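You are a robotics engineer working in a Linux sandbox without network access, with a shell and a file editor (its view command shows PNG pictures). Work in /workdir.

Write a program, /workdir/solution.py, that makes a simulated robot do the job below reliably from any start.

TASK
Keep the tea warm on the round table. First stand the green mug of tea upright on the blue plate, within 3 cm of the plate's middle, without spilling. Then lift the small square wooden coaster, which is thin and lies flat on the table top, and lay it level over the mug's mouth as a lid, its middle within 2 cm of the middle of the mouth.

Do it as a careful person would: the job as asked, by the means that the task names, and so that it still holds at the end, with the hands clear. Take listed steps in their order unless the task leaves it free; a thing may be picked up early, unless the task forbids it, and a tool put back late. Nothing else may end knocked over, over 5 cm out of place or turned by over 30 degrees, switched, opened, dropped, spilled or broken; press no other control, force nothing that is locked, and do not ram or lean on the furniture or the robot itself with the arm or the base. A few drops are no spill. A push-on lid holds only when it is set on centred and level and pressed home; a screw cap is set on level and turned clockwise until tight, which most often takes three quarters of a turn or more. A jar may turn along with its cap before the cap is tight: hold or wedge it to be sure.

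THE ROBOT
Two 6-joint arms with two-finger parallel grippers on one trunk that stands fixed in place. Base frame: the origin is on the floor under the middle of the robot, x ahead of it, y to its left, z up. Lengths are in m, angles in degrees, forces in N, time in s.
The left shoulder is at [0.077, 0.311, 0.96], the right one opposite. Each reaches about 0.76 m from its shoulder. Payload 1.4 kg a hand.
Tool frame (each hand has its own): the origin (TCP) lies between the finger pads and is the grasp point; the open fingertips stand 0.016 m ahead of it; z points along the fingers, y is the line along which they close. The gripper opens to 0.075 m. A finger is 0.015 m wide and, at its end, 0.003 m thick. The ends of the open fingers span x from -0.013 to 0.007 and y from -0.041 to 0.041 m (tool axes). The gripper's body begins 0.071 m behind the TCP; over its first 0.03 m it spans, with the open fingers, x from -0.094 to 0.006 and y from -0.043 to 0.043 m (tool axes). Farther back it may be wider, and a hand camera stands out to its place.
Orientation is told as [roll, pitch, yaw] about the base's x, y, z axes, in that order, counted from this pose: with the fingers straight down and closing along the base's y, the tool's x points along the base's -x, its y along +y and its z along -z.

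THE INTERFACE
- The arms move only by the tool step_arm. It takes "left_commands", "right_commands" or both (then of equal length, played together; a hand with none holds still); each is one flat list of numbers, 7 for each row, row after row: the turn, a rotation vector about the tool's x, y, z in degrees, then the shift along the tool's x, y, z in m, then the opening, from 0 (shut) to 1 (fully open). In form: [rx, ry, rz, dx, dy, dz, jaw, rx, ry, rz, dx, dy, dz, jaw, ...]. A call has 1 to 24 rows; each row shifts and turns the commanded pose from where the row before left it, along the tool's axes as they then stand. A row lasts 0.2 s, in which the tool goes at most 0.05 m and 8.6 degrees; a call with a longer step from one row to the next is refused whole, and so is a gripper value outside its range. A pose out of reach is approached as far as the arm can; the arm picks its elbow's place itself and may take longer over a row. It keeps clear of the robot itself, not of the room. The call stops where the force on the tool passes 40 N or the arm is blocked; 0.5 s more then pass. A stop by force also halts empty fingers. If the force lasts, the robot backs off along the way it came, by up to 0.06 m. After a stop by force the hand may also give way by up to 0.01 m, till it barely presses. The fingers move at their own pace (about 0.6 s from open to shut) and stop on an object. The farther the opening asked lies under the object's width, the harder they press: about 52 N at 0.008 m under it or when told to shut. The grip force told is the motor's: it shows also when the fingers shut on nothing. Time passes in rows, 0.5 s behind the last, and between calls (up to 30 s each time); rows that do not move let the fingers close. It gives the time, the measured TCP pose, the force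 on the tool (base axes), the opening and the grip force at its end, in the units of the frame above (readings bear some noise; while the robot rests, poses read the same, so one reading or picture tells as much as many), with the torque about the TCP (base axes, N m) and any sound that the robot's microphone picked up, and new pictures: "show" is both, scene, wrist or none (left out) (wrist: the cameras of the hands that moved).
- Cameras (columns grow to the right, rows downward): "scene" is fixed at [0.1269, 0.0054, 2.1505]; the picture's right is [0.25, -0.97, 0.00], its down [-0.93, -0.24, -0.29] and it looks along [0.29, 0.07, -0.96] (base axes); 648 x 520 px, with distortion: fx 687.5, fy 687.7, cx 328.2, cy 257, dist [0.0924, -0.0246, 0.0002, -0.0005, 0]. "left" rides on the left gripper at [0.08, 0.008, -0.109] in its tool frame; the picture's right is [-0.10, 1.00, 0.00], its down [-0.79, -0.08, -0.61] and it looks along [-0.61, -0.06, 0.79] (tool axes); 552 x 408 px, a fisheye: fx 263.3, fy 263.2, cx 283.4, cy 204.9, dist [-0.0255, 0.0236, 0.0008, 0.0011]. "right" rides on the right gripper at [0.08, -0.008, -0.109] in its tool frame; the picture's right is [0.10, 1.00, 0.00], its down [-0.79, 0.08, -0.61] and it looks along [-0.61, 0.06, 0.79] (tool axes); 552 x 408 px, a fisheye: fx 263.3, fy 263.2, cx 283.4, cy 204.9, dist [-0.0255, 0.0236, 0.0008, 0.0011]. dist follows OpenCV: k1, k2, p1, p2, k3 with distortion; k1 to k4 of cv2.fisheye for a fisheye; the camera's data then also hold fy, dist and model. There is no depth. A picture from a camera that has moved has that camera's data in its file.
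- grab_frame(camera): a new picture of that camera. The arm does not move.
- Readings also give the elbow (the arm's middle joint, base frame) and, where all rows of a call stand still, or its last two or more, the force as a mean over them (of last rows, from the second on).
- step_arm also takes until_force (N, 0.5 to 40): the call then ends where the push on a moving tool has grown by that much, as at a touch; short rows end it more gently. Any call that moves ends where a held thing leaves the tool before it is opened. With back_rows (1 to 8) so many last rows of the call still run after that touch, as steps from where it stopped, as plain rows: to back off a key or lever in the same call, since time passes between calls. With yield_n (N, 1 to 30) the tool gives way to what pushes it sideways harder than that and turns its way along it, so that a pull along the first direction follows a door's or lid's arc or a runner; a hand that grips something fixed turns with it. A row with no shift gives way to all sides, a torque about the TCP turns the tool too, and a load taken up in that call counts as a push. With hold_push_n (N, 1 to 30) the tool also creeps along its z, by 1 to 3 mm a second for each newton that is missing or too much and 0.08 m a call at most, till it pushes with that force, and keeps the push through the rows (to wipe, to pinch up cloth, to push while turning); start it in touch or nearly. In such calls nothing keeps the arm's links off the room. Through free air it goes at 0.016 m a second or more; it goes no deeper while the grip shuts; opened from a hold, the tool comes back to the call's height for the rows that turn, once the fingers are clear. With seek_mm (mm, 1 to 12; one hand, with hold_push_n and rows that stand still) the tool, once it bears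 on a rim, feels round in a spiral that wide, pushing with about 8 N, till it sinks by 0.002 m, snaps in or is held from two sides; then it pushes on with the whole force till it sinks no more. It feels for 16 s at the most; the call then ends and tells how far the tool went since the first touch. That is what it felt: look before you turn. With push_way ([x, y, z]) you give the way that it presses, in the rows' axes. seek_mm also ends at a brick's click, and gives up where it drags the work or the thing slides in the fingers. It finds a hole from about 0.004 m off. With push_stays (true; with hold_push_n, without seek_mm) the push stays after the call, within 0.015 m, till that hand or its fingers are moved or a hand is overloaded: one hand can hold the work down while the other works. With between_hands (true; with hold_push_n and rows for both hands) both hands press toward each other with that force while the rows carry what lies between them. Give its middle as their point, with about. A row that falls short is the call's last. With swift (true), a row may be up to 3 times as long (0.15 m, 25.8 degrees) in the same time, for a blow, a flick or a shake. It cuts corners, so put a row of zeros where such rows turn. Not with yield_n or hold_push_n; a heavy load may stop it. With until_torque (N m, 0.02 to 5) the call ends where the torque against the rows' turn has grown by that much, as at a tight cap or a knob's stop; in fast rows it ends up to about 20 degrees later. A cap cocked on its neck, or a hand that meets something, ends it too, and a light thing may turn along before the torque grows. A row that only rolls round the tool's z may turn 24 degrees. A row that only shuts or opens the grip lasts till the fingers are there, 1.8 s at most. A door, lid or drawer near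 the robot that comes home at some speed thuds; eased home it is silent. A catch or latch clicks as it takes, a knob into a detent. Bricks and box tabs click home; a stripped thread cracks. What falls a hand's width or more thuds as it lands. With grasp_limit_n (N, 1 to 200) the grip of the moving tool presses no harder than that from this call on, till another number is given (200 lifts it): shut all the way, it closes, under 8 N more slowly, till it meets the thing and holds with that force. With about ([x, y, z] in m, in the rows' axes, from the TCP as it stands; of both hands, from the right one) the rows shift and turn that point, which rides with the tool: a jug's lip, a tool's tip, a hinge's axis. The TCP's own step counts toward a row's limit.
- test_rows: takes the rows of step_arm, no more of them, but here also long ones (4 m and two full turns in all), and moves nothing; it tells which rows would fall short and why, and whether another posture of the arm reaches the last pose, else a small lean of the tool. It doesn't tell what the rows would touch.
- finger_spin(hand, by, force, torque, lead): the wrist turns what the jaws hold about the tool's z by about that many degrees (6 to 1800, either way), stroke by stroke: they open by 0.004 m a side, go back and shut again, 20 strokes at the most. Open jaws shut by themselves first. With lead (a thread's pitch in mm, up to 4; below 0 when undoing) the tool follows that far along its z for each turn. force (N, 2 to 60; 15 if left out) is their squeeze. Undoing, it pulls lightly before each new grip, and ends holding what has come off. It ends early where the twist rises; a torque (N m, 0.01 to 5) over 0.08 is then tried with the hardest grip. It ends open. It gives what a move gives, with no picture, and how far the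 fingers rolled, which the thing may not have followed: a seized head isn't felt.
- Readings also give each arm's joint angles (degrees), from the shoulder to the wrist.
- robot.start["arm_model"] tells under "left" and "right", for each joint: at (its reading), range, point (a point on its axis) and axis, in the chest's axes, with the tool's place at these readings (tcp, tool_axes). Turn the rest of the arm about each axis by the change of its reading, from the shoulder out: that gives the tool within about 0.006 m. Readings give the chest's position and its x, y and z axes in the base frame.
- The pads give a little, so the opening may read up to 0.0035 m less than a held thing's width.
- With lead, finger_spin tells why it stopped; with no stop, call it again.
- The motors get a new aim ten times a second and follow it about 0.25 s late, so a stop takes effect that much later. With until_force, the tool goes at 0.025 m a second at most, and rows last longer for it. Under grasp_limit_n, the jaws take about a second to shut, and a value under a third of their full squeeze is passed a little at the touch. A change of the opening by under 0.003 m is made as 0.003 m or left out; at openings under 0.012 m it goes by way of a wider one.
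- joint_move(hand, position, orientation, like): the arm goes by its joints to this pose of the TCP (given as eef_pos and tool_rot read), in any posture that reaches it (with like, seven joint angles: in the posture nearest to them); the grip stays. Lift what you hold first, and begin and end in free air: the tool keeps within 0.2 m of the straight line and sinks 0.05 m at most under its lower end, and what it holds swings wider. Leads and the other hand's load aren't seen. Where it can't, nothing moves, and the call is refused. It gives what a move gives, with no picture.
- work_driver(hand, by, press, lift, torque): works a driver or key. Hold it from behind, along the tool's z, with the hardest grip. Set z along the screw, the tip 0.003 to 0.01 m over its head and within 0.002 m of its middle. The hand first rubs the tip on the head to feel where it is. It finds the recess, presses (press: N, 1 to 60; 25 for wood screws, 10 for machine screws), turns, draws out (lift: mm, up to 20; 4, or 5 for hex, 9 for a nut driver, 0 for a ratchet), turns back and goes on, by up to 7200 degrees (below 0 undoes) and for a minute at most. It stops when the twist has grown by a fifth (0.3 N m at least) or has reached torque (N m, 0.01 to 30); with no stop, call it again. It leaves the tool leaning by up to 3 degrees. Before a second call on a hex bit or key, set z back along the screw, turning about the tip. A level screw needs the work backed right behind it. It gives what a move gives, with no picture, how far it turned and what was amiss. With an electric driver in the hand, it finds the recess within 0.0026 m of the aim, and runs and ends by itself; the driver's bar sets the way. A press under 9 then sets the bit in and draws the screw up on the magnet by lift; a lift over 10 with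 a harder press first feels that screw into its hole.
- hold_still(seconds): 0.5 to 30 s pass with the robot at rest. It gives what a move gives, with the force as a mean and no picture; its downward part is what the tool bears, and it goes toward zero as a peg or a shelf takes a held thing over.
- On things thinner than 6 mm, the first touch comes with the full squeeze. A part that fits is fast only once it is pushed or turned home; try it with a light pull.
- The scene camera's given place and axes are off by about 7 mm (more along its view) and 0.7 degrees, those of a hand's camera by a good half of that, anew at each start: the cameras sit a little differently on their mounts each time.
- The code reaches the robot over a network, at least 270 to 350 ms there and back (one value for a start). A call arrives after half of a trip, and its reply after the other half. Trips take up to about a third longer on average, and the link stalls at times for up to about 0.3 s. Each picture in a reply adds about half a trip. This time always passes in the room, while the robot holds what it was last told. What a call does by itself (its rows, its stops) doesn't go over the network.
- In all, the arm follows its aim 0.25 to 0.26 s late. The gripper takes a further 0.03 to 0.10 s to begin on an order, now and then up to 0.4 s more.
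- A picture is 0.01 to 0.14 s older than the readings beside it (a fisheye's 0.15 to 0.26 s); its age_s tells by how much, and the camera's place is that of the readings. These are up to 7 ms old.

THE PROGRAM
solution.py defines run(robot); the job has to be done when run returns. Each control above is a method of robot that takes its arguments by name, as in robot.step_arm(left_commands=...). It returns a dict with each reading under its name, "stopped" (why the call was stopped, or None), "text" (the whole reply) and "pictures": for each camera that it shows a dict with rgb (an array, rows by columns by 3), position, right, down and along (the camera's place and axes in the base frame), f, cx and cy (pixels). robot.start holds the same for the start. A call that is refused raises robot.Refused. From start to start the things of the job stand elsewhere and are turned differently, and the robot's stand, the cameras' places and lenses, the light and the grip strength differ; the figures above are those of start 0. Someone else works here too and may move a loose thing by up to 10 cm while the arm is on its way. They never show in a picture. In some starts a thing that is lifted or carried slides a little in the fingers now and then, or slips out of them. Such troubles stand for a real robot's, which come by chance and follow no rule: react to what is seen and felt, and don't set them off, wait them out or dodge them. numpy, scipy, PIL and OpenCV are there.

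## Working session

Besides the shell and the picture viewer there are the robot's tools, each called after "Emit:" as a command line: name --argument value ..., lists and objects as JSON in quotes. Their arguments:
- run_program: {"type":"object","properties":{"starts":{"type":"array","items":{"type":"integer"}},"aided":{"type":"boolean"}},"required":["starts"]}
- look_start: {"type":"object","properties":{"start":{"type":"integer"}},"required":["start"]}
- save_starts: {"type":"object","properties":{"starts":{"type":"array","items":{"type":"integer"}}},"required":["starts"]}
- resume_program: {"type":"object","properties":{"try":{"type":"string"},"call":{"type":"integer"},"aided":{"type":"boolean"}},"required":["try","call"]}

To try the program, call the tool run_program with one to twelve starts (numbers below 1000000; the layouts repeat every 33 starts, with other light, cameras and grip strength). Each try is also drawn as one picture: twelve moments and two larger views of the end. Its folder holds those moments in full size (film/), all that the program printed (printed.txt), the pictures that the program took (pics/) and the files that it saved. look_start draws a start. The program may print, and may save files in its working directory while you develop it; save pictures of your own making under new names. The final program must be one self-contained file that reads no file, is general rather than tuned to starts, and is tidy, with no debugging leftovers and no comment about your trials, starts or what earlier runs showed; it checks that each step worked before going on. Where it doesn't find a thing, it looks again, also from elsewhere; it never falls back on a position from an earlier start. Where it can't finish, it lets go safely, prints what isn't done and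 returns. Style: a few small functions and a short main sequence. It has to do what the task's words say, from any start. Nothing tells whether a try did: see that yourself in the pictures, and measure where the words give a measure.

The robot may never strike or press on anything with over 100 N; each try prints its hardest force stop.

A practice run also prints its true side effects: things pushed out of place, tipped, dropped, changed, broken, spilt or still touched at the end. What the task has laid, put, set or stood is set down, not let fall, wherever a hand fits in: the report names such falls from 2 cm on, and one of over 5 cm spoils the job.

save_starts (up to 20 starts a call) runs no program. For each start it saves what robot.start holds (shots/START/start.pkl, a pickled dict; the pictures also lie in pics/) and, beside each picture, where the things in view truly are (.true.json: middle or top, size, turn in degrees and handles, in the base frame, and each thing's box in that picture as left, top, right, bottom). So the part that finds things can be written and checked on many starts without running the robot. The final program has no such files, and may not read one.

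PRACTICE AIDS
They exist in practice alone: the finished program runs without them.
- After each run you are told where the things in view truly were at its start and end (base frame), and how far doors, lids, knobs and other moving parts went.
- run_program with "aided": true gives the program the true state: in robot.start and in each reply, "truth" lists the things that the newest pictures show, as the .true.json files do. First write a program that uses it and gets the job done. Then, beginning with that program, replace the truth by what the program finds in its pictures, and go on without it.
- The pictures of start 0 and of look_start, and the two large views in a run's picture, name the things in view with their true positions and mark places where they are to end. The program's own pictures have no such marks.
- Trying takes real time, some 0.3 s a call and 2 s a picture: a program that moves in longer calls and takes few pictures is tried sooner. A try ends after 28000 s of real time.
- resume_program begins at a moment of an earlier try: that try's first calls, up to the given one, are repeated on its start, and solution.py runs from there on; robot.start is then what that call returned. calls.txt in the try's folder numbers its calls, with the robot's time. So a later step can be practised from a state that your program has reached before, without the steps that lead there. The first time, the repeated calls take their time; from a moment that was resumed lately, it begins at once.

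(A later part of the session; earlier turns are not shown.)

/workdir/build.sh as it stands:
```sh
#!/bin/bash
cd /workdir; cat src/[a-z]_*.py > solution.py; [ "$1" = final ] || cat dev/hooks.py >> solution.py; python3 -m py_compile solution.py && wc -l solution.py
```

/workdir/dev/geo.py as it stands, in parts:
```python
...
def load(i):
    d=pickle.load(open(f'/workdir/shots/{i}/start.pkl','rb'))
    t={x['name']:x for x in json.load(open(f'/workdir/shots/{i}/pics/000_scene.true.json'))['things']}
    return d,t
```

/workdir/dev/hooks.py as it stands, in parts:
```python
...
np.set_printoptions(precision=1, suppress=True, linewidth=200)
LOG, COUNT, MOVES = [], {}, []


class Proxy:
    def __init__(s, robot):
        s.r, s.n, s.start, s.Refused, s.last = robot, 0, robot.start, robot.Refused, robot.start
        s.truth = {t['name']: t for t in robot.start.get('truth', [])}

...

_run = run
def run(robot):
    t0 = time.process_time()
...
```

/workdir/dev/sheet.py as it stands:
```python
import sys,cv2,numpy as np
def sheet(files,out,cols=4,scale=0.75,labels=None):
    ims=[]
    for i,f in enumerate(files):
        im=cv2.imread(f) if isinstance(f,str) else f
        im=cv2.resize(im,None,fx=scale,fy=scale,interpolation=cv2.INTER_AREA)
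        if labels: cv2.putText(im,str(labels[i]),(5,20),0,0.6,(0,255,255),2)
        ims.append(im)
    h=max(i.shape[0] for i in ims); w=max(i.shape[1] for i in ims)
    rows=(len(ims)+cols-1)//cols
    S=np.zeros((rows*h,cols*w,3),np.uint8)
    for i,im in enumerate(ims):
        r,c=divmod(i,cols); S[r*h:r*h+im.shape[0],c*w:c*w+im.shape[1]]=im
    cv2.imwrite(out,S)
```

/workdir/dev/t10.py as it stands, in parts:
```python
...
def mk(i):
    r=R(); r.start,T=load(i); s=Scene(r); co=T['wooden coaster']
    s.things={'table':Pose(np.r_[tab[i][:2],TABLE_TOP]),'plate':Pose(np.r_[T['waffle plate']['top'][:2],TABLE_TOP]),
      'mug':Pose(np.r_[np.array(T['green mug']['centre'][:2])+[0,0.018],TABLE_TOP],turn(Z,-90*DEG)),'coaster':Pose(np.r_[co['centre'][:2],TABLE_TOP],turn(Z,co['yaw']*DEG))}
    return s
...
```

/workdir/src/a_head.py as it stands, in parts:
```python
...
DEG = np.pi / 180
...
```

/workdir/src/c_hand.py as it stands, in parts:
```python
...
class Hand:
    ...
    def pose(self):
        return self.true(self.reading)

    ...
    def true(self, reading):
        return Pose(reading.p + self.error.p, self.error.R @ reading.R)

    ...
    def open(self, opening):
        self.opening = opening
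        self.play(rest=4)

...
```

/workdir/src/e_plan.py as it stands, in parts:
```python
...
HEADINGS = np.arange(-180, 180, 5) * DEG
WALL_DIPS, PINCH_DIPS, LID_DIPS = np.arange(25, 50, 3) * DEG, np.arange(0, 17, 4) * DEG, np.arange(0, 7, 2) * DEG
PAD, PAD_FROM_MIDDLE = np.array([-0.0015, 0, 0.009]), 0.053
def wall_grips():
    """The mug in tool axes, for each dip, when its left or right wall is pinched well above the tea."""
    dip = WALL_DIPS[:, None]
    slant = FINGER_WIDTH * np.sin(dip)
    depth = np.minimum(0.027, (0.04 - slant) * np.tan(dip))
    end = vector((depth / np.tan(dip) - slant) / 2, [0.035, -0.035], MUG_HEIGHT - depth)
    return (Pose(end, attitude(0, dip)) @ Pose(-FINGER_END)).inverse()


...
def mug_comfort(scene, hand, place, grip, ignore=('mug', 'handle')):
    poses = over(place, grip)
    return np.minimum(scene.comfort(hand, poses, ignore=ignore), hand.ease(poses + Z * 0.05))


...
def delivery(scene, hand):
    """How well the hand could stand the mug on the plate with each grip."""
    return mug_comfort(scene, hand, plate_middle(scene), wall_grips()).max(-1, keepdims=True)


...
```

View /workdir/runs/018_start12/film.png

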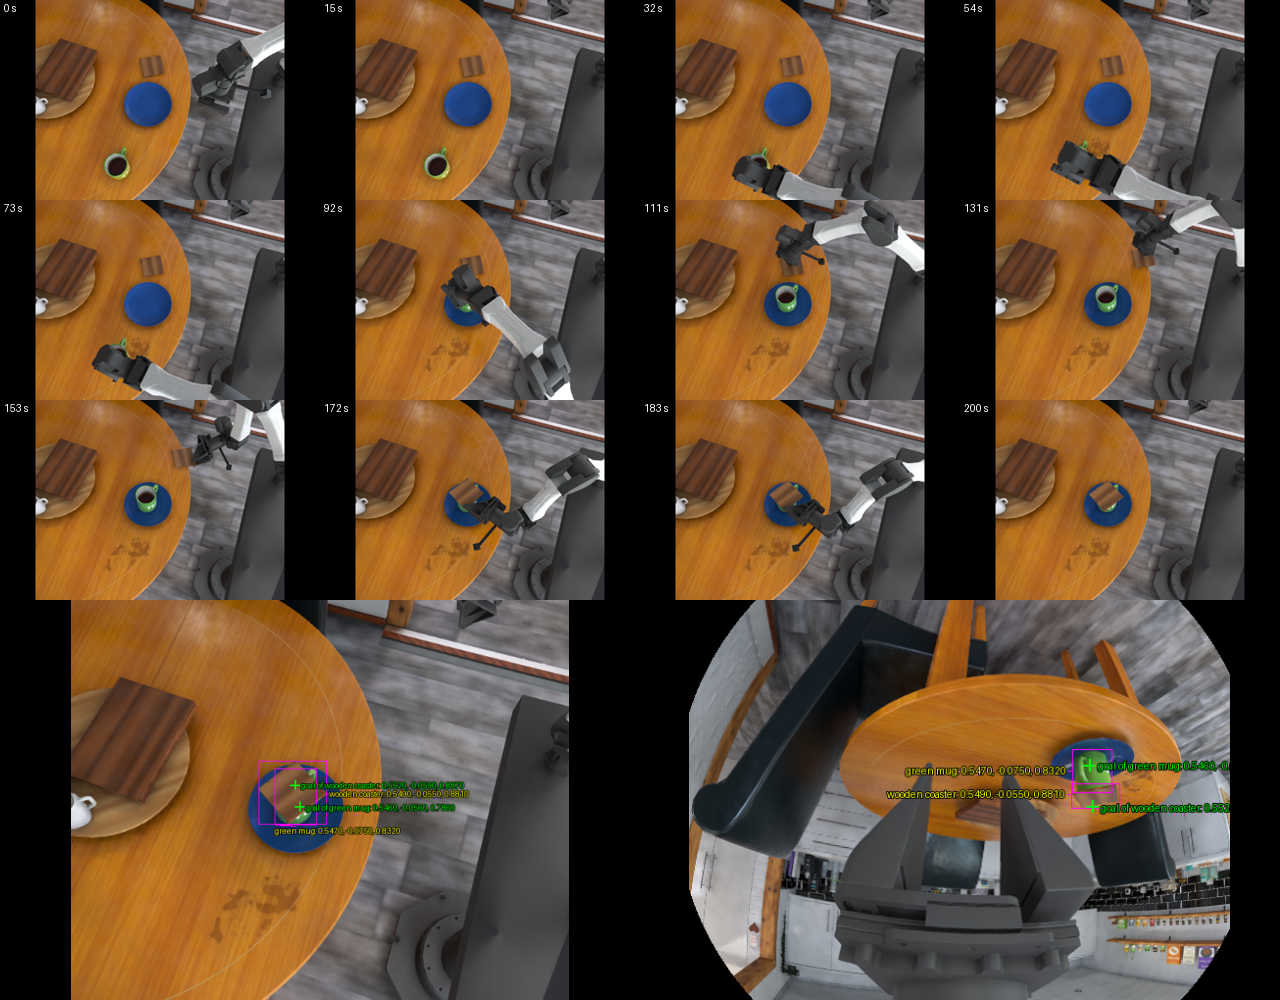

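```bash
cd /workdir; for r in 017_start18 017_start31 018_start31; do echo "=== $r"; grep -n -B9 -A6 "mug has left" runs/$r/printed.txt | cut -c1-250; done
```

```text
=== 017_start18
12-   look 011_left mug err [14 17  0] [ 1.1 -0.3  0.8] chg [0 1 1] miss [-1  2  0] [ 0.2  0.3 -0. ] t141/177 p31/31 m103/143 c8/8|t141/177 p31/31 m104/143 c8/8  
13- 12 t26 l steer/move/drive [580 270 862] miss [-1  1  0] F [0.2, 0.4, 2.0] gap 0.0400 trim [-0.1  0.  -0.2  0.   0.  -0.1]  q [-4.8 31.7  8.2 99.6 -1.4  0.2]
14-   look 013_left mug err [14 17  0] [ 1.  -0.2  0.8] chg [0 0 0] miss [-1  1  0] [ 0.1  0.4 -0. ] t146/165 p29/29 m69/109 c6/6|t146/165 p29/29 m68/109 c6/6  
15- 14 t29 l take_mug/pinch/open [580 271 860] miss [-1  2 -2] F [0.7, 0.4, 1.1] gap 0.0081 trim [-0.1 -0.  -0.1 -0.3 -0.  -0.2]  q [-4.8 31.7  9.  98.5 -1.3  0.2]
16- 15 t30 l take_mug/pinch/relax [580 272 860] miss [0 1 0] F [1.5, 0.4, 0.0] gap 0.0081 trim [0. 0. 0. 0. 0. 0.]  q [-4.7 31.7  9.  98.6 -1.2  0.3]
17- 16 t32 l bear/move/drive [581 271 861] miss [1 0 1] F [-4.4, 0.3, -2.5] gap 0.0081 trim [0. 0. 0. 0. 0. 0.]  q [-4.8 31.7  8.9 98.4 -1.4  0.3]
18- 17 t34 l steer/move/drive [578 271 894] miss [-3  2 -9] F [0.5, 0.8, -6.6] gap 0.0081 trim [0. 0. 0. 0. 0. 0.]  q [ -4.9  29.    4.3 107.1  -1.1   0.2]
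19-   look 018_left table err [11 16 -2] [ 1.2 -0.2  1.4] chg [-4 -2 -3] miss [ -6   0 -12] [0.6 1.3 0.6] t151/182 p32/32 c8/7|t151/181 p32/32 c8/7|m76/96|m76/97 held [570 233 812] tilt [-0.1  0.3] grip [ 51 -37  59] 
20- 20 t38 l steer/move/drive [595 267 921] miss [0 0 0] F [-0.3, 0.4, -0.2] gap 0.0000 trim [0. 0. 0. 0. 0. 0.]  q [ -4.7  29.2  -1.4 109.   -2.    0.7]
21:Setback: the mug has left the fingers
22- 21 t39 l withdraw/let_go/relax [595 267 921] miss [0 0 0] F [2.1, 0.2, -0.1] gap 0.0000 trim [0. 0. 0. 0. 0. 0.]  q [ -4.7  29.2  -1.4 109.   -2.    0.7]
23- 22 t41 l let_go/move/drive [595 268 980] miss [ 0  1 -1] F [-1.7, 0.0, -2.0] gap 0.0000 trim [0. 0. 0. 0. 0. 0.]  q [ -4.6  27.6 -12.7 122.   -2.    0.6]
24- 23 t45 l withdraw/travel/drive [ 331  430 1031] miss [1 0 1] F [0.6, -1.0, 0.7] gap 0.0000 trim [0. 0. 0. 0. 0. 0.]  q [ 32.5  -8.7  11.9 157.1 -25.8  49. ]
25-SURVEY {'table': ([978, -5, 780], 0), 'plate': ([507, -29, 780], 0), 'mug': ([596, 282, 780], -81), 'coaster': ([577, -243, 780], 66)} inset 123 c8/59 p88/88 m33/34 c47/56
26-TRUTH {'green mug': ([0.582, 0.248, 0.826], -81.0, 0), 'waffle plate': ([0.491, -0.047, 0.786], 0.0, None), 'wooden coaster': ([0.562, -0.262, 0.783], 156.0, 0)}
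27- 25 t49 l take_mug/travel/drive [567 317 974] miss [-2  0  2] F [-3.7, -0.1, -1.3] gap 0.0400 trim [0. 0. 0. 0. 0. 0.]  q [  0.9  22.3  -4.7 121.5  -2.4   1.1]
=== 017_start31
10-   look 009_left mug err [-1 -8 -8] [-2.5  1.3  3.1] chg [-1 -8 -8] miss [-1 -8 -4] [-2.8  1.   2.8] t119/188 p58/58 m103/119 c7/9|t119/185 p58/58 m106/119 c7/8  
11- 10 t23 l steer/move/drive [645 275 907] miss [-1 -1  0] F [-6.6, -0.4, 0.5] gap 0.0400 trim [0. 0. 0. 0. 0. 0.]  q [ -2.2  45.  -25.8 118.8   1.4   2. ]
12-   look 011_left mug err [ -1 -11  -7] [-2.5  1.5  2.9] chg [-1 -2  1] miss [-2 -3  1] [-0.2  0.4  0.1] t136/165 p48/48 m108/144 c0/0|t136/164 p48/48 m107/144 c0/0  
13- 12 t26 l steer/move/drive [645 276 861] miss [-1  0 -1] F [-10.6, 0.4, 0.4] gap 0.0400 trim [ 0.1  0.   0.  -0.2 -0.1  0.3]  q [ -1.9  47.  -18.3 108.8   1.2   2.7]
14-   look 013_left mug err [ -1 -10  -7] [-2.6  1.3  3.1] chg [ 0  1 -1] miss [-1  1 -2] [ 0.1 -0.1  0.2] t118/141 p41/41 m64/81 c0/0|t118/140 p41/41 m66/81 c0/0  
15- 14 t30 l take_mug/pinch/open [647 277 860] miss [ 0  1 -2] F [0.5, 0.4, 1.9] gap 0.0082 trim [ 0.1  0.1 -0.4  0.1 -0.1  0.1]  q [ -1.8  47.1 -18.3 108.5   1.1   2.7]
16- 15 t31 l take_mug/pinch/relax [646 276 861] miss [ 0 -1  1] F [5.3, -0.2, -0.5] gap 0.0082 trim [0. 0. 0. 0. 0. 0.]  q [ -1.9  47.  -18.3 108.6   1.3   2.6]
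17- 16 t33 l bear/move/drive [647 278 862] miss [0 0 2] F [-9.4, -1.3, -5.0] gap 0.0082 trim [0. 0. 0. 0. 0. 0.]  q [ -1.7  46.9 -18.4 108.5   1.    2.7]
18- 18 t37 l steer/move/drive [657 276 926] miss [0 0 0] F [1.1, 0.2, -0.5] gap 0.0000 trim [0. 0. 0. 0. 0. 0.]  q [ -1.9  44.3 -26.6 116.3   1.2   2.8]
19:Setback: the mug has left the fingers
20- 19 t38 l withdraw/let_go/relax [657 276 926] miss [0 0 0] F [-0.1, -0.3, 0.4] gap 0.0000 trim [0. 0. 0. 0. 0. 0.]  q [ -1.9  44.3 -26.6 116.3   1.2   2.8]
21- 20 t40 l let_go/move/drive [658 275 988] miss [ 0 -1  2] F [-10.3, 1.0, -2.9] gap 0.0000 trim [0. 0. 0. 0. 0. 0.]  q [ -2.   45.6 -43.  131.2   1.3   2.7]
22- 21 t44 l withdraw/travel/drive [ 331  431 1029] miss [ 1  1 -1] F [1.5, -0.9, 1.6] gap 0.0000 trim [0. 0. 0. 0. 0. 0.]  q [ 34.7  -5.3   8.4 156.2 -25.1  53.7]
23-SURVEY {'table': ([1061, -33, 780], 0), 'plate': ([690, -57, 780], 0), 'mug': ([640, 261, 780], -90), 'coaster': ([663, -257, 780], 59)} inset 132 c3/54 p89/89 m42/42 c32/49
24-TRUTH {'green mug': ([0.641, 0.253, 0.826], -90.0, 0), 'waffle plate': ([0.691, -0.048, 0.786], 165.0, None), 'wooden coaster': ([0.663, -0.248, 0.783], 59.0, 0)}
25- 23 t48 l take_mug/travel/drive [612 296 975] miss [-1 -1  2] F [-2.1, 1.1, -0.1] gap 0.0400 trim [0. 0. 0. 0. 0. 0.]  q [  0.4  34.8 -23.8 126.5  -0.6   4.5]
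=== 018_start31
10-   look 009_left mug err [-1 -8 -7] [-2.5  1.3  3. ] chg [-1 -8 -7] miss [-3 -8 -3] [-2.7  1.2  2.9] t120/189 p57/57 m98/120 c9/9|t118/187 p57/57 m104/120 c9/8  
11- 10 t23 l steer/move/drive [648 274 909] miss [ 2 -1  1] F [-12.6, 0.0, -1.5] gap 0.0400 trim [0. 0. 0. 0. 0. 0.]  q [ -2.2  45.  -25.7 117.8   1.3   2.1]
12-   look 011_left mug err [ -1 -11  -7] [-2.6  1.4  2.8] chg [ 0 -2  1] miss [ 2 -3  2] [-0.3 -0.5  0.1] t136/162 p46/46 m106/133 c0/0|t136/162 p46/46 m107/133 c0/0  
13- 12 t26 l steer/move/drive [646 275 864] miss [ 0 -1  2] F [1.0, 0.1, 2.2] gap 0.0400 trim [ 0.   0.  -0.   0.2 -0.   0.1]  q [ -1.9  46.9 -18.7 109.2   1.3   2.4]
14-   look 013_left mug err [ -2 -11  -6] [-2.6  1.4  2.9] chg [-1  0  1] miss [ 0 -1  3] [-0.  -0.1  0. ] t124/145 p43/43 m86/111 c0/0|t124/146 p43/43 m87/111 c0/0  
15- 14 t30 l take_mug/pinch/open [646 276 864] miss [0 0 1] F [0.5, -1.0, 2.3] gap 0.0079 trim [0.1 0.1 0.  0.2 0.  0.2]  q [ -1.9  46.9 -18.5 109.    1.5   2.4]
16- 15 t31 l take_mug/pinch/relax [646 276 864] miss [0 0 0] F [-7.2, 0.0, -1.2] gap 0.0080 trim [0. 0. 0. 0. 0. 0.]  q [ -1.8  46.9 -18.6 109.    1.3   2.5]
17- 16 t32 l bear/move/drive [646 275 866] miss [ 1 -1  3] F [6.1, -0.3, -3.3] gap 0.0080 trim [0. 0. 0. 0. 0. 0.]  q [ -1.9  46.8 -18.8 109.2   1.3   2.5]
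18- 18 t36 l steer/move/drive [663 275 925] miss [0 0 0] F [0.0, 0.1, 0.3] gap 0.0000 trim [0. 0. 0. 0. 0. 0.]  q [ -1.9  43.9 -24.  111.7   1.2   2.4]
19:Setback: the mug has left the fingers
20- 19 t37 l withdraw/let_go/relax [663 275 925] miss [0 0 0] F [-0.3, 0.0, 0.8] gap 0.0000 trim [0. 0. 0. 0. 0. 0.]  q [ -1.9  43.9 -24.  111.7   1.2   2.4]
21- 20 t38 l let_go/move/drive [664 274 986] miss [1 0 2] F [-4.9, 0.8, -2.6] gap 0.0000 trim [0. 0. 0. 0. 0. 0.]  q [ -1.9  43.7 -37.2 124.3   1.2   2.4]
22- 21 t42 l withdraw/travel/drive [ 331  431 1032] miss [1 1 2] F [2.8, 0.5, 2.5] gap 0.0000 trim [0. 0. 0. 0. 0. 0.]  q [ 34.6  -6.1   8.8 155.3 -25.   53.2]
23-SURVEY {'table': ([1061, -33, 780], 0), 'plate': ([690, -56, 780], 0), 'mug': ([646, 243, 780], -96), 'coaster': ([662, -256, 780], 59)} inset 132 c9/69 p89/89 m40/42 c38/49
24-TRUTH {'green mug': ([0.646, 0.234, 0.826], -96.0, 0), 'waffle plate': ([0.691, -0.048, 0.786], 165.0, None), 'wooden coaster': ([0.663, -0.248, 0.783], 59.0, 0)}
25- 23 t46 l take_mug/travel/drive [620 279 978] miss [0 1 5] F [4.1, 0.4, 3.0] gap 0.0400 trim [0. 0. 0. 0. 0. 0.]  q [ -1.6  36.8 -27.3 127.5   0.9   2.7]
--
54-   look 051_right mug err [  5 -12 -15] [-2.   2.1 -0.6] chg [ 2 -2  0] miss [ 5 -5 -4] [-0.3  0.2 -0.3] t68/87 p30/30 m65/102 c0/0|t68/87 p30/30 m65/102 c0/0  
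55- 52 t99 r steer/move/drive [551  96 913] miss [ 2  0 -1] F [3.9, 2.4, -1.4] gap 0.0400 trim [ 0.1 -0.2  0.   0.   0.1  0. ]  q [39.9 42.4 -8.7 81.4  0.7 -0.1]
56-   look 053_right mug err [  5 -12 -16] [-2.1  2.1 -0.6] chg [ 0  0 -1] miss [ 1  0 -2] [-0.  -0.  -0.1] t72/90 p30/30 m65/102 c0/0|t72/90 p30/30 m65/102 c0/0  
57- 54 t103 r steer/move/drive [549  96 867] miss [-1 -1 -2] F [0.2, -0.1, 1.8] gap 0.0400 trim [ 0.2 -0.3  0.1  0.1  0.   0. ]  q [40.  46.2 -4.7 73.8  0.6 -0. ]
58-   look 055_right mug err [  4 -13 -15] [-2.1  2.  -0.3] chg [-1 -1  1] miss [-2 -2 -2] [-0.2  0.1  0.3] t64/67 p38/38 m63/71 c0/0|t63/67 p37/37 m63/71 c0/0  
59- 56 t106 r take_mug/pinch/open [549  94 868] miss [-1 -2 -1] F [-1.3, -0.8, 2.9] gap 0.0071 trim [ 0.2 -0.3  0.   0.1  0.   0.1]  q [40.  46.2 -4.7 73.6  0.4  0. ]
60- 57 t107 r take_mug/pinch/relax [550  93 869] miss [ 1 -1  0] F [-0.7, -0.9, 1.6] gap 0.0071 trim [0. 0. 0. 0. 0. 0.]  q [39.8 46.2 -4.7 73.6  0.4  0. ]
61- 58 t109 r bear/move/drive [550  94 871] miss [1 0 3] F [-7.1, -4.6, -1.5] gap 0.0070 trim [0. 0. 0. 0. 0. 0.]  q [40.  46.1 -4.8 73.4  0.1 -0.1]
62- 60 t112 r steer/move/drive [562 105 949] miss [ 0  0 -1] F [-0.5, 0.4, 0.3] gap 0.0000 trim [0. 0. 0. 0. 0. 0.]  q [ 39.9  41.5 -10.1  77.    0.5   0.2]
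63:Setback: the mug has left the fingers
64- 61 t114 l withdraw/travel/drive [ 381  373 1079] miss [ 1  3 -1] F [-0.4, 0.0, -1.3] gap 0.0396 trim [0. 0. 0. 0. 0. 0.]  q [ 21.9   2.2  -9.4 165.6 -28.4  54.4]
65- 62 t115 r withdraw/let_go/relax [562 105 949] miss [0 0 0] F [1.7, -0.3, -0.4] gap 0.0000 trim [0. 0. 0. 0. 0. 0.]  q [ 39.9  41.5 -10.1  77.    0.5   0.2]
66- 63 t117 r let_go/move/drive [ 562  103 1010] miss [ 0 -1  1] F [-5.1, -3.0, -3.7] gap 0.0000 trim [0. 0. 0. 0. 0. 0.]  q [ 39.7  38.2 -18.6  88.4   0.6   0.2]
67- 64 t122 r withdraw/travel/drive [ 379 -370 1080] miss [-1  0  0] F [-1.8, 2.0, -3.0] gap 0.0000 trim [0. 0. 0. 0. 0. 0.]  q [-20.1  -1.2  -7.8 165.1  30.1 -48.6]
68-SURVEY {'table': ([1061, -33, 780], 0), 'plate': ([690, -56, 780], 0), 'mug': ([568, 69, 780], -105), 'coaster': ([662, -256, 780], 59)} inset 132 c1/44 p86/84 m36/37 c40/49
69-TRUTH {'green mug': ([0.564, 0.06, 0.826], -106.0, 0), 'waffle plate': ([0.691, -0.048, 0.786], 165.0, None), 'wooden coaster': ([0.663, -0.248, 0.783], 59.0, 0)}
```

```bash
cd /workdir; cat dev/t10.py; cat dev/rep.py; cat dev/lib.py | head -60; python3 - <<'E'
import json,glob
f=sorted(glob.glob('shots/12/pics/*.true.json')+glob.glob('shots/12/*.true.json'))
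print(f)
d=json.load(open([x for x in f if 'scene' in x][0]))
print(json.dumps(d)[:1500])
E
```

```text
import sys,time,pickle; sys.path.insert(0,'dev')
from geo import load
exec(''.join(open('src/'+f).read() for f in ('a_head.py','b_vision.py','c_hand.py','d_scene.py','e_plan.py')))
np.set_printoptions(precision=3,suppress=True,linewidth=200)
tab=pickle.load(open('dev/tab.pkl','rb'))
class R: pass
def att(p):
    z=p.R[:,2]; return np.round([bearing(z)/DEG,-np.arcsin(z[2])/DEG,np.arctan2(p.R[2,1],-p.R[2,0])/DEG]).astype(int)
def mk(i):
    r=R(); r.start,T=load(i); s=Scene(r); co=T['wooden coaster']
    s.things={'table':Pose(np.r_[tab[i][:2],TABLE_TOP]),'plate':Pose(np.r_[T['waffle plate']['top'][:2],TABLE_TOP]),
      'mug':Pose(np.r_[np.array(T['green mug']['centre'][:2])+[0,0.018],TABLE_TOP],turn(Z,-90*DEG)),'coaster':Pose(np.r_[co['centre'][:2],TABLE_TOP],turn(Z,co['yaw']*DEG))}
    return s
if __name__=='__main__':
  for i in map(int,sys.argv[1:]) if sys.argv[1:] else range(33):
    s=mk(i); t0=time.time(); out=f'{i:2d} '
    try:
        for k in range(3):
            h,p=plan_mug(s); h.grip=p.inverse()@s['mug']; d=plan_mug_place(s,h); q=d@h.grip.inverse()
            out+=f"{h.side[0]}{att(p)[:2]}>{att(q)[0]} {s.comfort(h,p,ignore=['mug']):.1f}/{s.comfort(h,q,ignore=['mug','handle']):.1f} "
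            s.things['mug']=d
            if span(d.p-s['plate'].p)<0.01: break
        e=plan_edge(s); h,p=plan_press(s,e)
        out+=f"| edge {e[:2]} m{s.inset(e)*1000:.0f} d{span(e-s['coaster'].p):.2f} {h.side[0]}{att(p)} {h.ease(p):.1f}"
        s.things['coaster']=Pose(e,s['coaster'].R); h,p,g=plan_pinch(s); ps,c=lid_poses(s,h,g); q=ps[peak(c)]
        out+=f" | {h.side[0]}{att(p)} {s.comfort(h,p):.1f} q{np.round(h.joints(p)[0][3:5]/DEG)} > {att(q)[:2]} {c.max():.1f} q{np.round(h.joints(q)[0][3:5]/DEG)}"
    except Exception as e: out+=repr(e)
    print(out,'%.1fs'%(time.time()-t0))
"""summary of a batch from dev.txt"""
import sys,glob,re
for d in sorted(glob.glob('/workdir/runs/%03d_*'%int(sys.argv[1]))):
    L=open(d+'/dev.txt').read().split('\n'); print('==',d[14:])
    z=[]; 
    for l in L:
        m=re.search(r'held \[ *(-?\d+) +(-?\d+) +(\d+)\]',l)
        if m: z.append(str(int(m[3])-780))
        m=re.search(r'inset (-?[\d.]+)$',l)
        if m and ' table ' in l: z.append('i'+m[1].split('.')[0])
        if l.startswith('Setback'): z.append('['+l[9:]+']')
        if l.startswith('SURVEY'): z.append('|')
        if l.startswith(('Done','Not')): z.append(l[:8])
    print('  ',' '.join(z))
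import sys,time,pickle,glob,os; sys.path.insert(0,'/workdir/dev')
from sheet import sheet
exec(''.join(open(f).read() for f in sorted(glob.glob('/workdir/src/[a-z]_*.py'))))
np.set_printoptions(precision=1,suppress=True,linewidth=220)
def mm(v): return np.round(np.array(v)*1000,1)
def rundir(n):
    a,*b=str(n).split('_'); return glob.glob('/workdir/runs/%03d_start%s'%(int(a),b[0] if b else '*'))[0]
def logs(n): return pickle.load(open(rundir(n)+'/log.pkl','rb'))
import json,functools
@functools.lru_cache(None)
def picindex(n,cam):
    return sorted(glob.glob('%s/pics/*_%s.png'%(rundir(n),cam)))
def picfile(n,f):
    cam=f['lens']['file'].split('_')[1]
    if 'k' in f['lens']: return picindex(n,cam)[f['lens']['k']]
    names=sorted({g['lens']['file'] for g in logs(n) if g['lens']['file'].endswith(cam)})
    return picindex(n,cam)[1+names.index(f['lens']['file'])]
def mkview(n,f,mask=True):
    rgb=cv2.imread(picfile(n,f))[...,::-1]
    v=View({**f['lens'],'rgb':rgb}); v.pose=Pose(*f['cam'])
    if mask: v.clear=np.float32(np.unpackbits(f['clear'])[:v.clear.size].reshape(v.clear.shape))
    return v
def poses_of(d): return {k:Pose(*p) for k,p in d.items()}
def draw(v,poses,im=None,S=2,colour=None):
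    if im is None:
        im=np.float32(v.lens['rgb'][...,::-1]); im[v.clear<0.5]=im[v.clear<0.5]*0.75+[30,0,20]
        im=cv2.resize(np.uint8(im),None,fx=S,fy=S,interpolation=cv2.INTER_CUBIC)
    keep=v.pose; v.pose=poses.get('camera',v.pose)
    for name,p in poses.items():
        if name=='camera': continue
        pts,pull,miss,w,sh=match(v,name,p,3)
        for px,m,ww,s in zip(v.pixels(pts),miss,w,sh):
            if s>0 and np.all(abs(px)<2000):
                cv2.circle(im,tuple(np.int32((px+0.5)*S-0.5)),1,colour or ((0,255,0) if ww>0.5*s and abs(m)<1.5 else (0,0,255)),-1)
    v.pose=keep
    return im
['shots/12/pics/000_left.true.json', 'shots/12/pics/000_right.true.json', 'shots/12/pics/000_scene.true.json']
{"time_s": 0.0, "things": [{"name": "green mug", "centre": [0.561, 0.208, 0.826], "size": [0.116, 0.08, 0.092], "yaw": -90.0, "tilt": 0, "foot_top_z": [0.78, 0.872], "box": [178, 382, 246, 468]}, {"name": "waffle plate", "top": [0.546, -0.056, 0.786], "size": [0.117, 0.117], "yaw": -5.0}, {"name": "wooden coaster", "centre": [0.593, -0.24, 0.783], "size": [0.095, 0.095, 0.006], "yaw": -60.0, "tilt": 0, "foot_top_z": [0.78, 0.785], "box": [272, 143, 335, 201]}, {"name": "side plate", "centre": [0.546, -0.056, 0.79], "size": [0.2, 0.197, 0.02], "yaw": -5.0, "tilt": 0, "foot_top_z": [0.78, 0.8], "box": [230, 214, 355, 329]}]}
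```

```bash
cd /workdir; cp -r src old/src_018
python3 - <<'E'
s=open('dev/hooks.py').read()
s=s.replace("LOG, COUNT, MOVES = [], {}, []\n","""LOG, COUNT, MOVES = [], {}, []
import builtins
_dev = open('dev.txt', 'w')
def print(*a, **k):
    builtins.print(*a, file=_dev, flush=True)
    if str(a[0]).startswith(('Setback', 'Done', 'Not done', 'NOTE')): builtins.print(*a)
""")
open('dev/hooks.py','w').write(s)
E
cat > dev/t22.py <<'E'
import sys; sys.argv=sys.argv[:1]
exec(open('dev/t10.py').read().split("if __name__")[0])
WALL_DIPS=np.arange(25,71,3)*DEG
for i in range(33):
    s=mk(i)
    take = np.array([mug_comfort(s, hand, s['mug'].p, wall_grips(), ['mug']) for hand in s.hands])
    put = np.array([delivery(s, hand) for hand in s.hands])
    both=np.minimum(take,put)
    print(i, s['mug'].p[:2], s['plate'].p[:2], np.round(both.max((0,2,3)),1)[4:], np.round(put.max((0,2,3)),1)[4::3])
print(WALL_DIPS[4:]/DEG)
E
python3 dev/t22.py
```

```text
0 [0.674 0.185] [ 0.61  -0.043] [ 1.5  1.   0.5  0.1 -0.4 -0.8 -1.3 -1.8 -2.3 -2.7 -3.2 -3.6] [ 2.8  1.6  0.2 -1.2]
1 [0.537 0.248] [0.63  0.005] [ 1.7  1.2  0.8  0.3 -0.1 -0.6 -1.1 -1.6 -2.  -2.5 -3.  -3.4] [ 1.7  0.3 -1.1 -2.5]
2 [0.625 0.222] [ 0.577 -0.009] [ 2.8  2.7  2.3  1.8  1.3  0.9  0.4 -0.1 -0.6 -1.  -1.5 -1.9] [ 2.8  2.2  0.7 -0.7]
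3 [0.616 0.239] [0.525 0.003] [ 2.9  3.2  3.3  3.1  2.8  2.6  2.1  1.6  1.1  0.7  0.2 -0.2] [2.9 3.7 2.3 0.8]
4 [0.626 0.234] [ 0.577 -0.002] [ 2.8  2.9  2.4  2.   1.5  1.   0.5  0.  -0.4 -0.9 -1.3 -1.8] [ 2.8  2.   0.6 -0.8]
5 [0.67  0.157] [ 0.538 -0.058] [ 2.4  1.9  1.4  1.   0.5  0.1 -0.4 -0.9 -1.4 -1.8 -2.3 -2.7] [2.9 3.8 2.9 1.4]
6 [0.6   0.205] [ 0.539 -0.011] [ 2.9  3.1  3.4  3.   2.5  2.   1.6  1.1  0.6  0.1 -0.3 -0.7] [2.9 3.4 2.  0.6]
7 [0.622 0.284] [0.516 0.016] [ 2.9  3.2  3.2  2.9  2.7  2.5  2.   1.5  1.   0.6  0.1 -0.3] [2.9 3.8 2.8 1.4]
8 [0.565 0.283] [0.526 0.031] [2.9 3.2 3.4 3.7 3.5 3.3 2.8 2.3 1.8 1.4 0.9 0.5] [2.9 3.8 2.8 1.4]
9 [0.642 0.168] [ 0.73  -0.082] [-2.3 -2.7 -3.2 -3.6 -4.1 -4.5 -5.  -5.5 -6.  -6.4 -6.9 -7.3] [-0.7 -2.1 -3.5 -4.9]
10 [0.621 0.126] [ 0.574 -0.106] [ 1.2  0.7  0.3 -0.2 -0.6 -1.1 -1.6 -2.1 -2.5 -3.  -3.4 -3.9] [2.9 3.8 2.4 0.9]
11 [0.662 0.133] [ 0.557 -0.102] [ 1.8  1.3  0.9  0.4 -0.  -0.5 -1.  -1.5 -1.9 -2.4 -2.9 -3.3] [2.9 3.8 2.9 1.5]
12 [0.561 0.226] [ 0.546 -0.056] [ 2.8  2.7  2.3  1.8  1.4  0.9  0.4 -0.1 -0.6 -1.  -1.5 -1.9] [2.9 3.8 2.6 1.1]
13 [0.55  0.271] [0.578 0.038] [ 2.8  3.1  3.1  2.6  2.2  1.7  1.2  0.7  0.3 -0.2 -0.7 -1.1] [ 2.8  2.6  1.2 -0.2]
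14 [0.63  0.288] [0.654 0.011] [ 1.   0.5  0.1 -0.4 -0.8 -1.3 -1.8 -2.3 -2.7 -3.2 -3.7 -4.1] [ 1.  -0.4 -1.8 -3.2]
15 [0.56  0.261] [ 0.559 -0.074] [ 2.4  1.9  1.5  1.   0.6  0.1 -0.4 -0.9 -1.3 -1.8 -2.3 -2.7] [2.9 3.8 2.4 1. ]
16 [0.592 0.258] [ 0.502 -0.013] [2.9 3.2 3.4 3.5 3.2 3.  2.6 2.2 1.7 1.2 0.8 0.4] [2.9 3.8 3.2 1.8]
17 [0.607 0.156] [ 0.65 -0.07] [-0.4 -0.8 -1.3 -1.7 -2.2 -2.7 -3.2 -3.6 -4.1 -4.6 -5.  -5.4] [ 2.   0.7 -0.8 -2.2]
18 [0.562 0.218] [ 0.491 -0.047] [ 2.9  3.2  3.4  3.7  3.2  2.7  2.2  1.7  1.3  0.8  0.4 -0.1] [2.9 3.9 4.2 2.7]
19 [0.511 0.213] [ 0.616 -0.098] [ 0.2 -0.3 -0.7 -1.2 -1.6 -2.1 -2.6 -3.1 -3.5 -4.  -4.4 -4.9] [ 2.8  2.2  0.8 -0.6]
20 [0.471 0.203] [ 0.591 -0.034] [ 2.2  1.8  1.3  0.9  0.4 -0.1 -0.5 -1.  -1.5 -2.  -2.4 -2.8] [ 2.8  2.1  0.7 -0.7]
21 [0.565 0.184] [ 0.617 -0.024] [ 1.6  1.1  0.7  0.2 -0.2 -0.7 -1.2 -1.7 -2.1 -2.6 -3.  -3.5] [ 2.5  1.1 -0.3 -1.7]
22 [0.575 0.236] [0.666 0.038] [ 1.   0.5  0.1 -0.4 -0.8 -1.3 -1.8 -2.3 -2.7 -3.2 -3.6 -4.1] [ 1.  -0.4 -1.8 -3.2]
23 [0.637 0.188] [ 0.672 -0.013] [-0.  -0.5 -0.9 -1.4 -1.9 -2.3 -2.8 -3.3 -3.8 -4.2 -4.7 -5.1] [ 0.4 -1.  -2.4 -3.8]
24 [0.663 0.255] [0.657 0.005] [ 0.8  0.3 -0.1 -0.6 -1.  -1.5 -2.  -2.5 -2.9 -3.4 -3.9 -4.3] [ 0.8 -0.6 -2.  -3.4]
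25 [0.697 0.218] [ 0.618 -0.087] [ 0.3 -0.2 -0.6 -1.1 -1.5 -2.  -2.5 -3.  -3.4 -3.9 -4.4 -4.8] [ 2.8  2.   0.6 -0.8]
26 [0.688 0.241] [0.562 0.018] [ 2.2  1.7  1.3  0.8  0.4 -0.1 -0.6 -1.1 -1.5 -2.  -2.5 -2.9] [ 2.8  2.8  1.4 -0. ]
27 [0.58  0.238] [ 0.601 -0.013] [ 2.3  1.9  1.4  1.   0.5  0.  -0.4 -0.9 -1.4 -1.9 -2.3 -2.7] [ 2.8  1.4  0.  -1.4]
28 [0.622 0.297] [0.491 0.054] [ 2.9  3.2  3.2  2.9  2.7  2.5  2.   1.5  1.   0.6  0.1 -0.3] [2.9 3.9 4.3 2.9]
29 [0.613 0.185] [ 0.644 -0.11 ] [-1.1 -1.5 -2.  -2.4 -2.9 -3.3 -3.8 -4.3 -4.8 -5.2 -5.7 -6.1] [ 2.7  1.4 -0.  -1.5]
30 [0.684 0.19 ] [ 0.553 -0.082] [ 2.1  1.6  1.2  0.7  0.3 -0.2 -0.7 -1.2 -1.6 -2.1 -2.6 -3. ] [2.9 3.8 2.7 1.3]
31 [0.648 0.25 ] [ 0.691 -0.048] [-1.3 -1.8 -2.2 -2.7 -3.1 -3.6 -4.1 -4.6 -5.  -5.5 -5.9 -6.4] [ 0.3 -1.1 -2.5 -3.9]
32 [0.548 0.175] [ 0.545 -0.067] [ 2.8  2.5  2.1  1.6  1.1  0.7  0.2 -0.3 -0.8 -1.2 -1.7 -2.1] [2.9 3.8 2.8 1.3]
[37. 40. 43. 46. 49. 52. 55. 58. 61. 64. 67. 70.]
```

```bash
cd /workdir; cat > dev/replay_tail.py <<'E'

import pickle
def run(robot):
    pass
E
python3 - <<'E'
import pickle,numpy as np
exec(open('dev/lib.py').read())
M=pickle.load(open('runs/018_start12/moves.pkl','rb'))
for m in M:
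    if 16<=m['n']<=23: print(m['n'],m['who'],m['pace'],len(m['aims']),m['load'])
E
ls runs/018_start12/pics | head -30; head -3 runs/018_start12/calls.txt
```

```text
16 move 0.01 1 3.6
17 move 0.01 2 3.6
18 view 0.03 0 3.6
19 move 0.01 1 3.6
20 view 0.03 0 3.6
22 move 0.02 10 0.0
23 let_go 0.01 1 0.0
000_left.json
000_left.png
000_right.json
000_right.png
000_scene.json
000_scene.png
002_left.json
002_left.png
005_right.json
005_right.png
009_scene.json
009_scene.png
011_left.json
011_left.png
014_left.json
014_left.png
017_left.json
017_left.png
023_left.json
023_left.png
025_left.json
025_left.png
033_scene.json
033_scene.png
035_left.json
035_left.png
038_left.json
038_left.png
041_left.json
041_left.png
1 3.2 s step_arm
2 4.5 s step_arm
3 7.4 s step_arm
```

```bash
cd /workdir; grep -E "SURVEY|TRUTH|Setback|held" runs/018_start31/printed.txt | cut -c1-330 | head -24
python3 - <<'E'
s=open('src/e_plan.py').read()
s=s.replace("np.arange(25, 50, 3)","np.arange(25, 59, 3)").replace("np.minimum(0.027, (0.04 - slant)","np.minimum(0.033, (0.042 - slant)")
open('src/e_plan.py','w').write(s)
s=open('dev/hooks.py').read()
s=s.replace("_run = run\n","""_next_step = next_step
def next_step(scene):
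    return None if MUG_ONLY and scene.plated else _next_step(scene)
MUG_ONLY = True

_pinch = pinch
def pinch(hand, name, grip, thickest):
    _pinch(hand, name, grip, thickest)
    if name == 'mug': print('NOTE dip %.0f gap %.4f' % (-np.arcsin(hand.pose.R[2, 2]) / DEG, hand.gap))

_run = run
""")
open('dev/hooks.py','w').write(s)
E
./build.sh
```

```text
SURVEY {'table': ([1061, -33, 780], 0), 'plate': ([690, -56, 780], 0), 'mug': ([646, 241, 780], -90), 'coaster': ([662, -256, 780], 59)} inset 132 t286/310 p89/89 m40/42 c38/49
TRUTH {'green mug': ([0.648, 0.232, 0.826], -90.0, 0), 'waffle plate': ([0.691, -0.048, 0.786], 165.0, None), 'wooden coaster': ([0.663, -0.248, 0.783], 59.0, 0)}
Setback: the mug has left the fingers
SURVEY {'table': ([1061, -33, 780], 0), 'plate': ([690, -56, 780], 0), 'mug': ([646, 243, 780], -96), 'coaster': ([662, -256, 780], 59)} inset 132 c9/69 p89/89 m40/42 c38/49
TRUTH {'green mug': ([0.646, 0.234, 0.826], -96.0, 0), 'waffle plate': ([0.691, -0.048, 0.786], 165.0, None), 'wooden coaster': ([0.663, -0.248, 0.783], 59.0, 0)}
   look 033_left table err [ -3 -10 -10] [-2.4  1.6  3.3] chg [-1 -1 -4] miss [-4 -1 -8] [0.2 1.  0.3] t130/149 p46/46 c0/0|t129/149 p45/45 c0/0|m81/98|m81/98 held [642 243 802] tilt [-0.2 -0.9] grip [ 55 -35  65] 
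   look 035_left table err [ -3 -13  -9] [-2.4  1.5  3.4] chg [ 0 -3  1] miss [ 0 -3  5] [ 0.4 -0.6  0.1] t142/166 p47/47 c0/0|t141/166 p47/47 c0/0|m80/98|m80/98 held [647 240 818] tilt [-0.7 -0.4] grip [ 55 -35  65] 
   look 037_left table err [-3 -6 -8] [-1.4  1.8  3.1] chg [0 7 1] miss [-2  7 -2] [ 1.2  1.  -0.7] t217/243 p14/22 c39/40|t218/244 p15/23 c39/40|m82/98|m82/98 held [563  76 809] tilt [ 0.9 -1.4] grip [ 54 -35  65] 
   look 039_left table err [-3 -5 -7] [-1.4  1.9  3. ] chg [1 1 1] miss [1 2 2] [ 0.1 -0.2  0. ] t204/228 p17/18 c39/40|t205/228 p17/18 c39/40|m81/98|m81/98 held [568  70 793] tilt [-0.2 -0.4] grip [ 54 -34  65] 
   look 042_left table err [-2 -6 -6] [-1.5  1.7  3. ] chg [ 1 -1  1] miss [1 0 3] [-0.1 -0.4 -0. ] t189/209 p19/21 c39/40|t188/209 p19/21 c39/40|m82/98|m82/98 held [570  69 783] tilt [-0.7 -0.3] grip [ 54 -34  65] 
SURVEY {'table': ([1061, -33, 780], 0), 'plate': ([690, -56, 780], 0), 'mug': ([572, 70, 780], -102), 'coaster': ([662, -256, 780], 59)} inset 132 c2/42 p87/85 m35/37 c38/49
TRUTH {'green mug': ([0.569, 0.06, 0.826], -102.0, 0), 'waffle plate': ([0.691, -0.048, 0.786], 165.0, None), 'wooden coaster': ([0.663, -0.248, 0.783], 59.0, 0)}
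Setback: the mug has left the fingers
SURVEY {'table': ([1061, -33, 780], 0), 'plate': ([690, -56, 780], 0), 'mug': ([568, 69, 780], -105), 'coaster': ([662, -256, 780], 59)} inset 132 c1/44 p86/84 m36/37 c40/49
TRUTH {'green mug': ([0.564, 0.06, 0.826], -106.0, 0), 'waffle plate': ([0.691, -0.048, 0.786], 165.0, None), 'wooden coaster': ([0.663, -0.248, 0.783], 59.0, 0)}
   look 076_right table err [  2 -12 -17] [-2.3  2.7 -0.1] chg [-2 -1 -2] miss [-4 -4 -9] [-0.7  1.4  0.1] t66/68 p37/36 c0/0|t65/68 p36/36 c0/0|m51/60|m51/60 held [568  70 798] tilt [-0.4 -2.3] grip [ 80 -34  51] 
   look 078_right table err [  3 -15 -16] [-2.2  2.7  0.1] chg [ 1 -3  1] miss [-1 -3 -1] [-0.2  0.4  0.1] t71/76 p32/32 c0/0|t71/76 p32/32 c0/0|m54/59|m54/59 held [567  66 812] tilt [-0.1 -0.3] grip [ 80 -34  51] 
   look 080_right plate err [ -1 -11 -15] [-1.3  3.1 -0.1] chg [-3  4  1] miss [-4  4  3] [ 1.   0.3 -0.1] t111/120 p35/41 c0/0|t111/121 p35/41 c0/0|m52/59|m52/59 held [685 -50 814] tilt [ 0.9 -1.5] grip [ 80 -33  52] 
   look 082_right plate err [ -2 -10 -15] [-1.2  3.1  0. ] chg [-1  1  0] miss [-1  1  2] [0.2 0.3 0.1] t107/115 p40/47 c0/0|t107/115 p40/47 c0/0|m47/60|m48/60 held [689 -54 800] tilt [ 0.4 -0.4] grip [ 79 -33  52] 
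   look 085_right plate err [ -1 -11 -13] [-1.2  2.8 -0. ] chg [1 0 2] miss [1 0 2] [ 0.2 -0.5  0. ] t104/110 p43/45 c0/0|t104/110 p43/45 c0/0|m50/59|m50/59 held [691 -54 788] tilt [-0.  -0.4] grip [ 80 -33  52] 
SURVEY {'table': ([1061, -33, 780], 0), 'plate': ([690, -56, 780], 0), 'mug': ([693, -52, 786], -108), 'coaster': ([663, -256, 780], 59)} inset 133 c2/50 p89/89 m32/34 c38/49
TRUTH {'green mug': ([0.689, -0.061, 0.832], -109.0, 0), 'waffle plate': ([0.691, -0.048, 0.786], 165.0, None), 'wooden coaster': ([0.663, -0.248, 0.783], 59.0, 0)}
SURVEY {'table': ([1061, -33, 780], 0), 'plate': ([690, -56, 780], 0), 'mug': ([693, -52, 786], -108), 'coaster': ([578, -318, 780], 59)} inset 28 c2/50 p89/89 m33/34 c44/48
TRUTH {'green mug': ([0.689, -0.061, 0.832], -109.0, 0), 'waffle plate': ([0.691, -0.048, 0.786], 165.0, None), 'wooden coaster': ([0.578, -0.31, 0.783], 59.0, 0)}
1156 solution.py
```

Emit:
run_program --starts '[12,18,31]' --aided true

```text
start 12: the program ran to its end; ended at 63 s after 32 calls; force stops 0; side effects: none; picture: runs/019_start12/film.png
truly, at the start (base frame, m): green mug middle [0.561, 0.208, 0.826], turned -90.0 degrees; waffle plate top [0.546, -0.056, 0.786], turned -5.0 degrees; wooden coaster middle [0.593, -0.24, 0.783], turned -60.0 degrees; side plate middle [0.546, -0.056, 0.79], turned -5.0 degrees
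truly, at the end (base frame, m): green mug middle [0.547, -0.078, 0.832], turned -109.0 degrees; waffle plate top [0.546, -0.056, 0.786], turned -5.0 degrees; wooden coaster middle [0.593, -0.24, 0.783], turned -60.0 degrees
truly, parts that move: bamboo turntable turns from 0 (shut) to 360 (open) degrees: 0 at the start, 0 to 0 on the way, 0 at the end
NOTE dip 49 gap 0.0082
Done: the mug stands on the plate with the coaster on it as a lid.

start 18: the program ran to its end; ended at 135 s after 79 calls; force stops 0; side effects: waffle plate was pushed out of place; picture: runs/019_start18/film.png
truly, at the start (base frame, m): green mug middle [0.562, 0.2, 0.826], turned -90.0 degrees; waffle plate top [0.491, -0.047, 0.786], turned 0.0 degrees; wooden coaster middle [0.562, -0.262, 0.783], turned 156.0 degrees; side plate middle [0.491, -0.047, 0.79], turned 0.0 degrees
truly, at the end (base frame, m): green mug middle [0.453, 0.011, 0.826], turned -92.0 degrees; waffle plate top [0.45, -0.147, 0.786], turned -5.0 degrees; wooden coaster middle [0.562, -0.262, 0.783], turned 156.0 degrees; side plate middle [0.45, -0.147, 0.79], turned -5.0 degrees
NOTE dip 58 gap 0.0074
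Setback: the left hand doesn't see the plate where it was
Setback: the mug has its lid on but stands off the middle of the plate
Setback: the mug has its lid on but stands off the middle of the plate
Setback: the mug has its lid on but stands off the middle of the plate
Setback: the mug has its lid on but stands off the middle of the plate
Setback: the mug has its lid on but stands off the middle of the plate
Setback: the mug has its lid on but stands off the middle of the plate
Setback: the mug has its lid on but stands off the middle of the plate
Setback: the mug has its lid on but stands off the middle of the plate
Setback: the mug has its lid on but stands off the middle of the plate
Setback: the mug has its lid on but stands off the middle of the plate
Setback: the mug has its lid on but stands off the middle of the plate
Setback: the mug has its lid on but stands off the middle of the plate
Setback: the mug has its lid on but stands off the middle of the plate
Setback: the mug has its lid on but stands off the middle of the plate
Not done: the mug on the plate, and the lid on the mug.

start 31: the program ran to its end; ended at 201 s after 105 calls; force stops 0; side effects: none; picture: runs/019_start31/film.png
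truly, at the start (base frame, m): green mug middle [0.648, 0.232, 0.826], turned -90.0 degrees; waffle plate top [0.691, -0.048, 0.786], turned 165.0 degrees; wooden coaster middle [0.663, -0.248, 0.783], turned 59.0 degrees
truly, at the end (base frame, m): green mug middle [0.69, -0.062, 0.832], turned -103.0 degrees; waffle plate top [0.691, -0.048, 0.786], turned 165.0 degrees; wooden coaster middle [0.663, -0.248, 0.783], turned 59.0 degrees
truly, parts that move: bamboo turntable turns from 0 (shut) to 360 (open) degrees: 0 at the start, 0 to 0 on the way, 0 at the end
NOTE dip 48 gap 0.0085
Setback: the mug has left the fingers
NOTE dip 55 gap 0.0079
NOTE dip 27 gap 0.0088
Setback: the mug has left the fingers
NOTE dip 27 gap 0.0084
Setback: the mug has left the fingers
NOTE dip 28 gap 0.0083
Done: the mug stands on the plate with the coaster on it as a lid.
```

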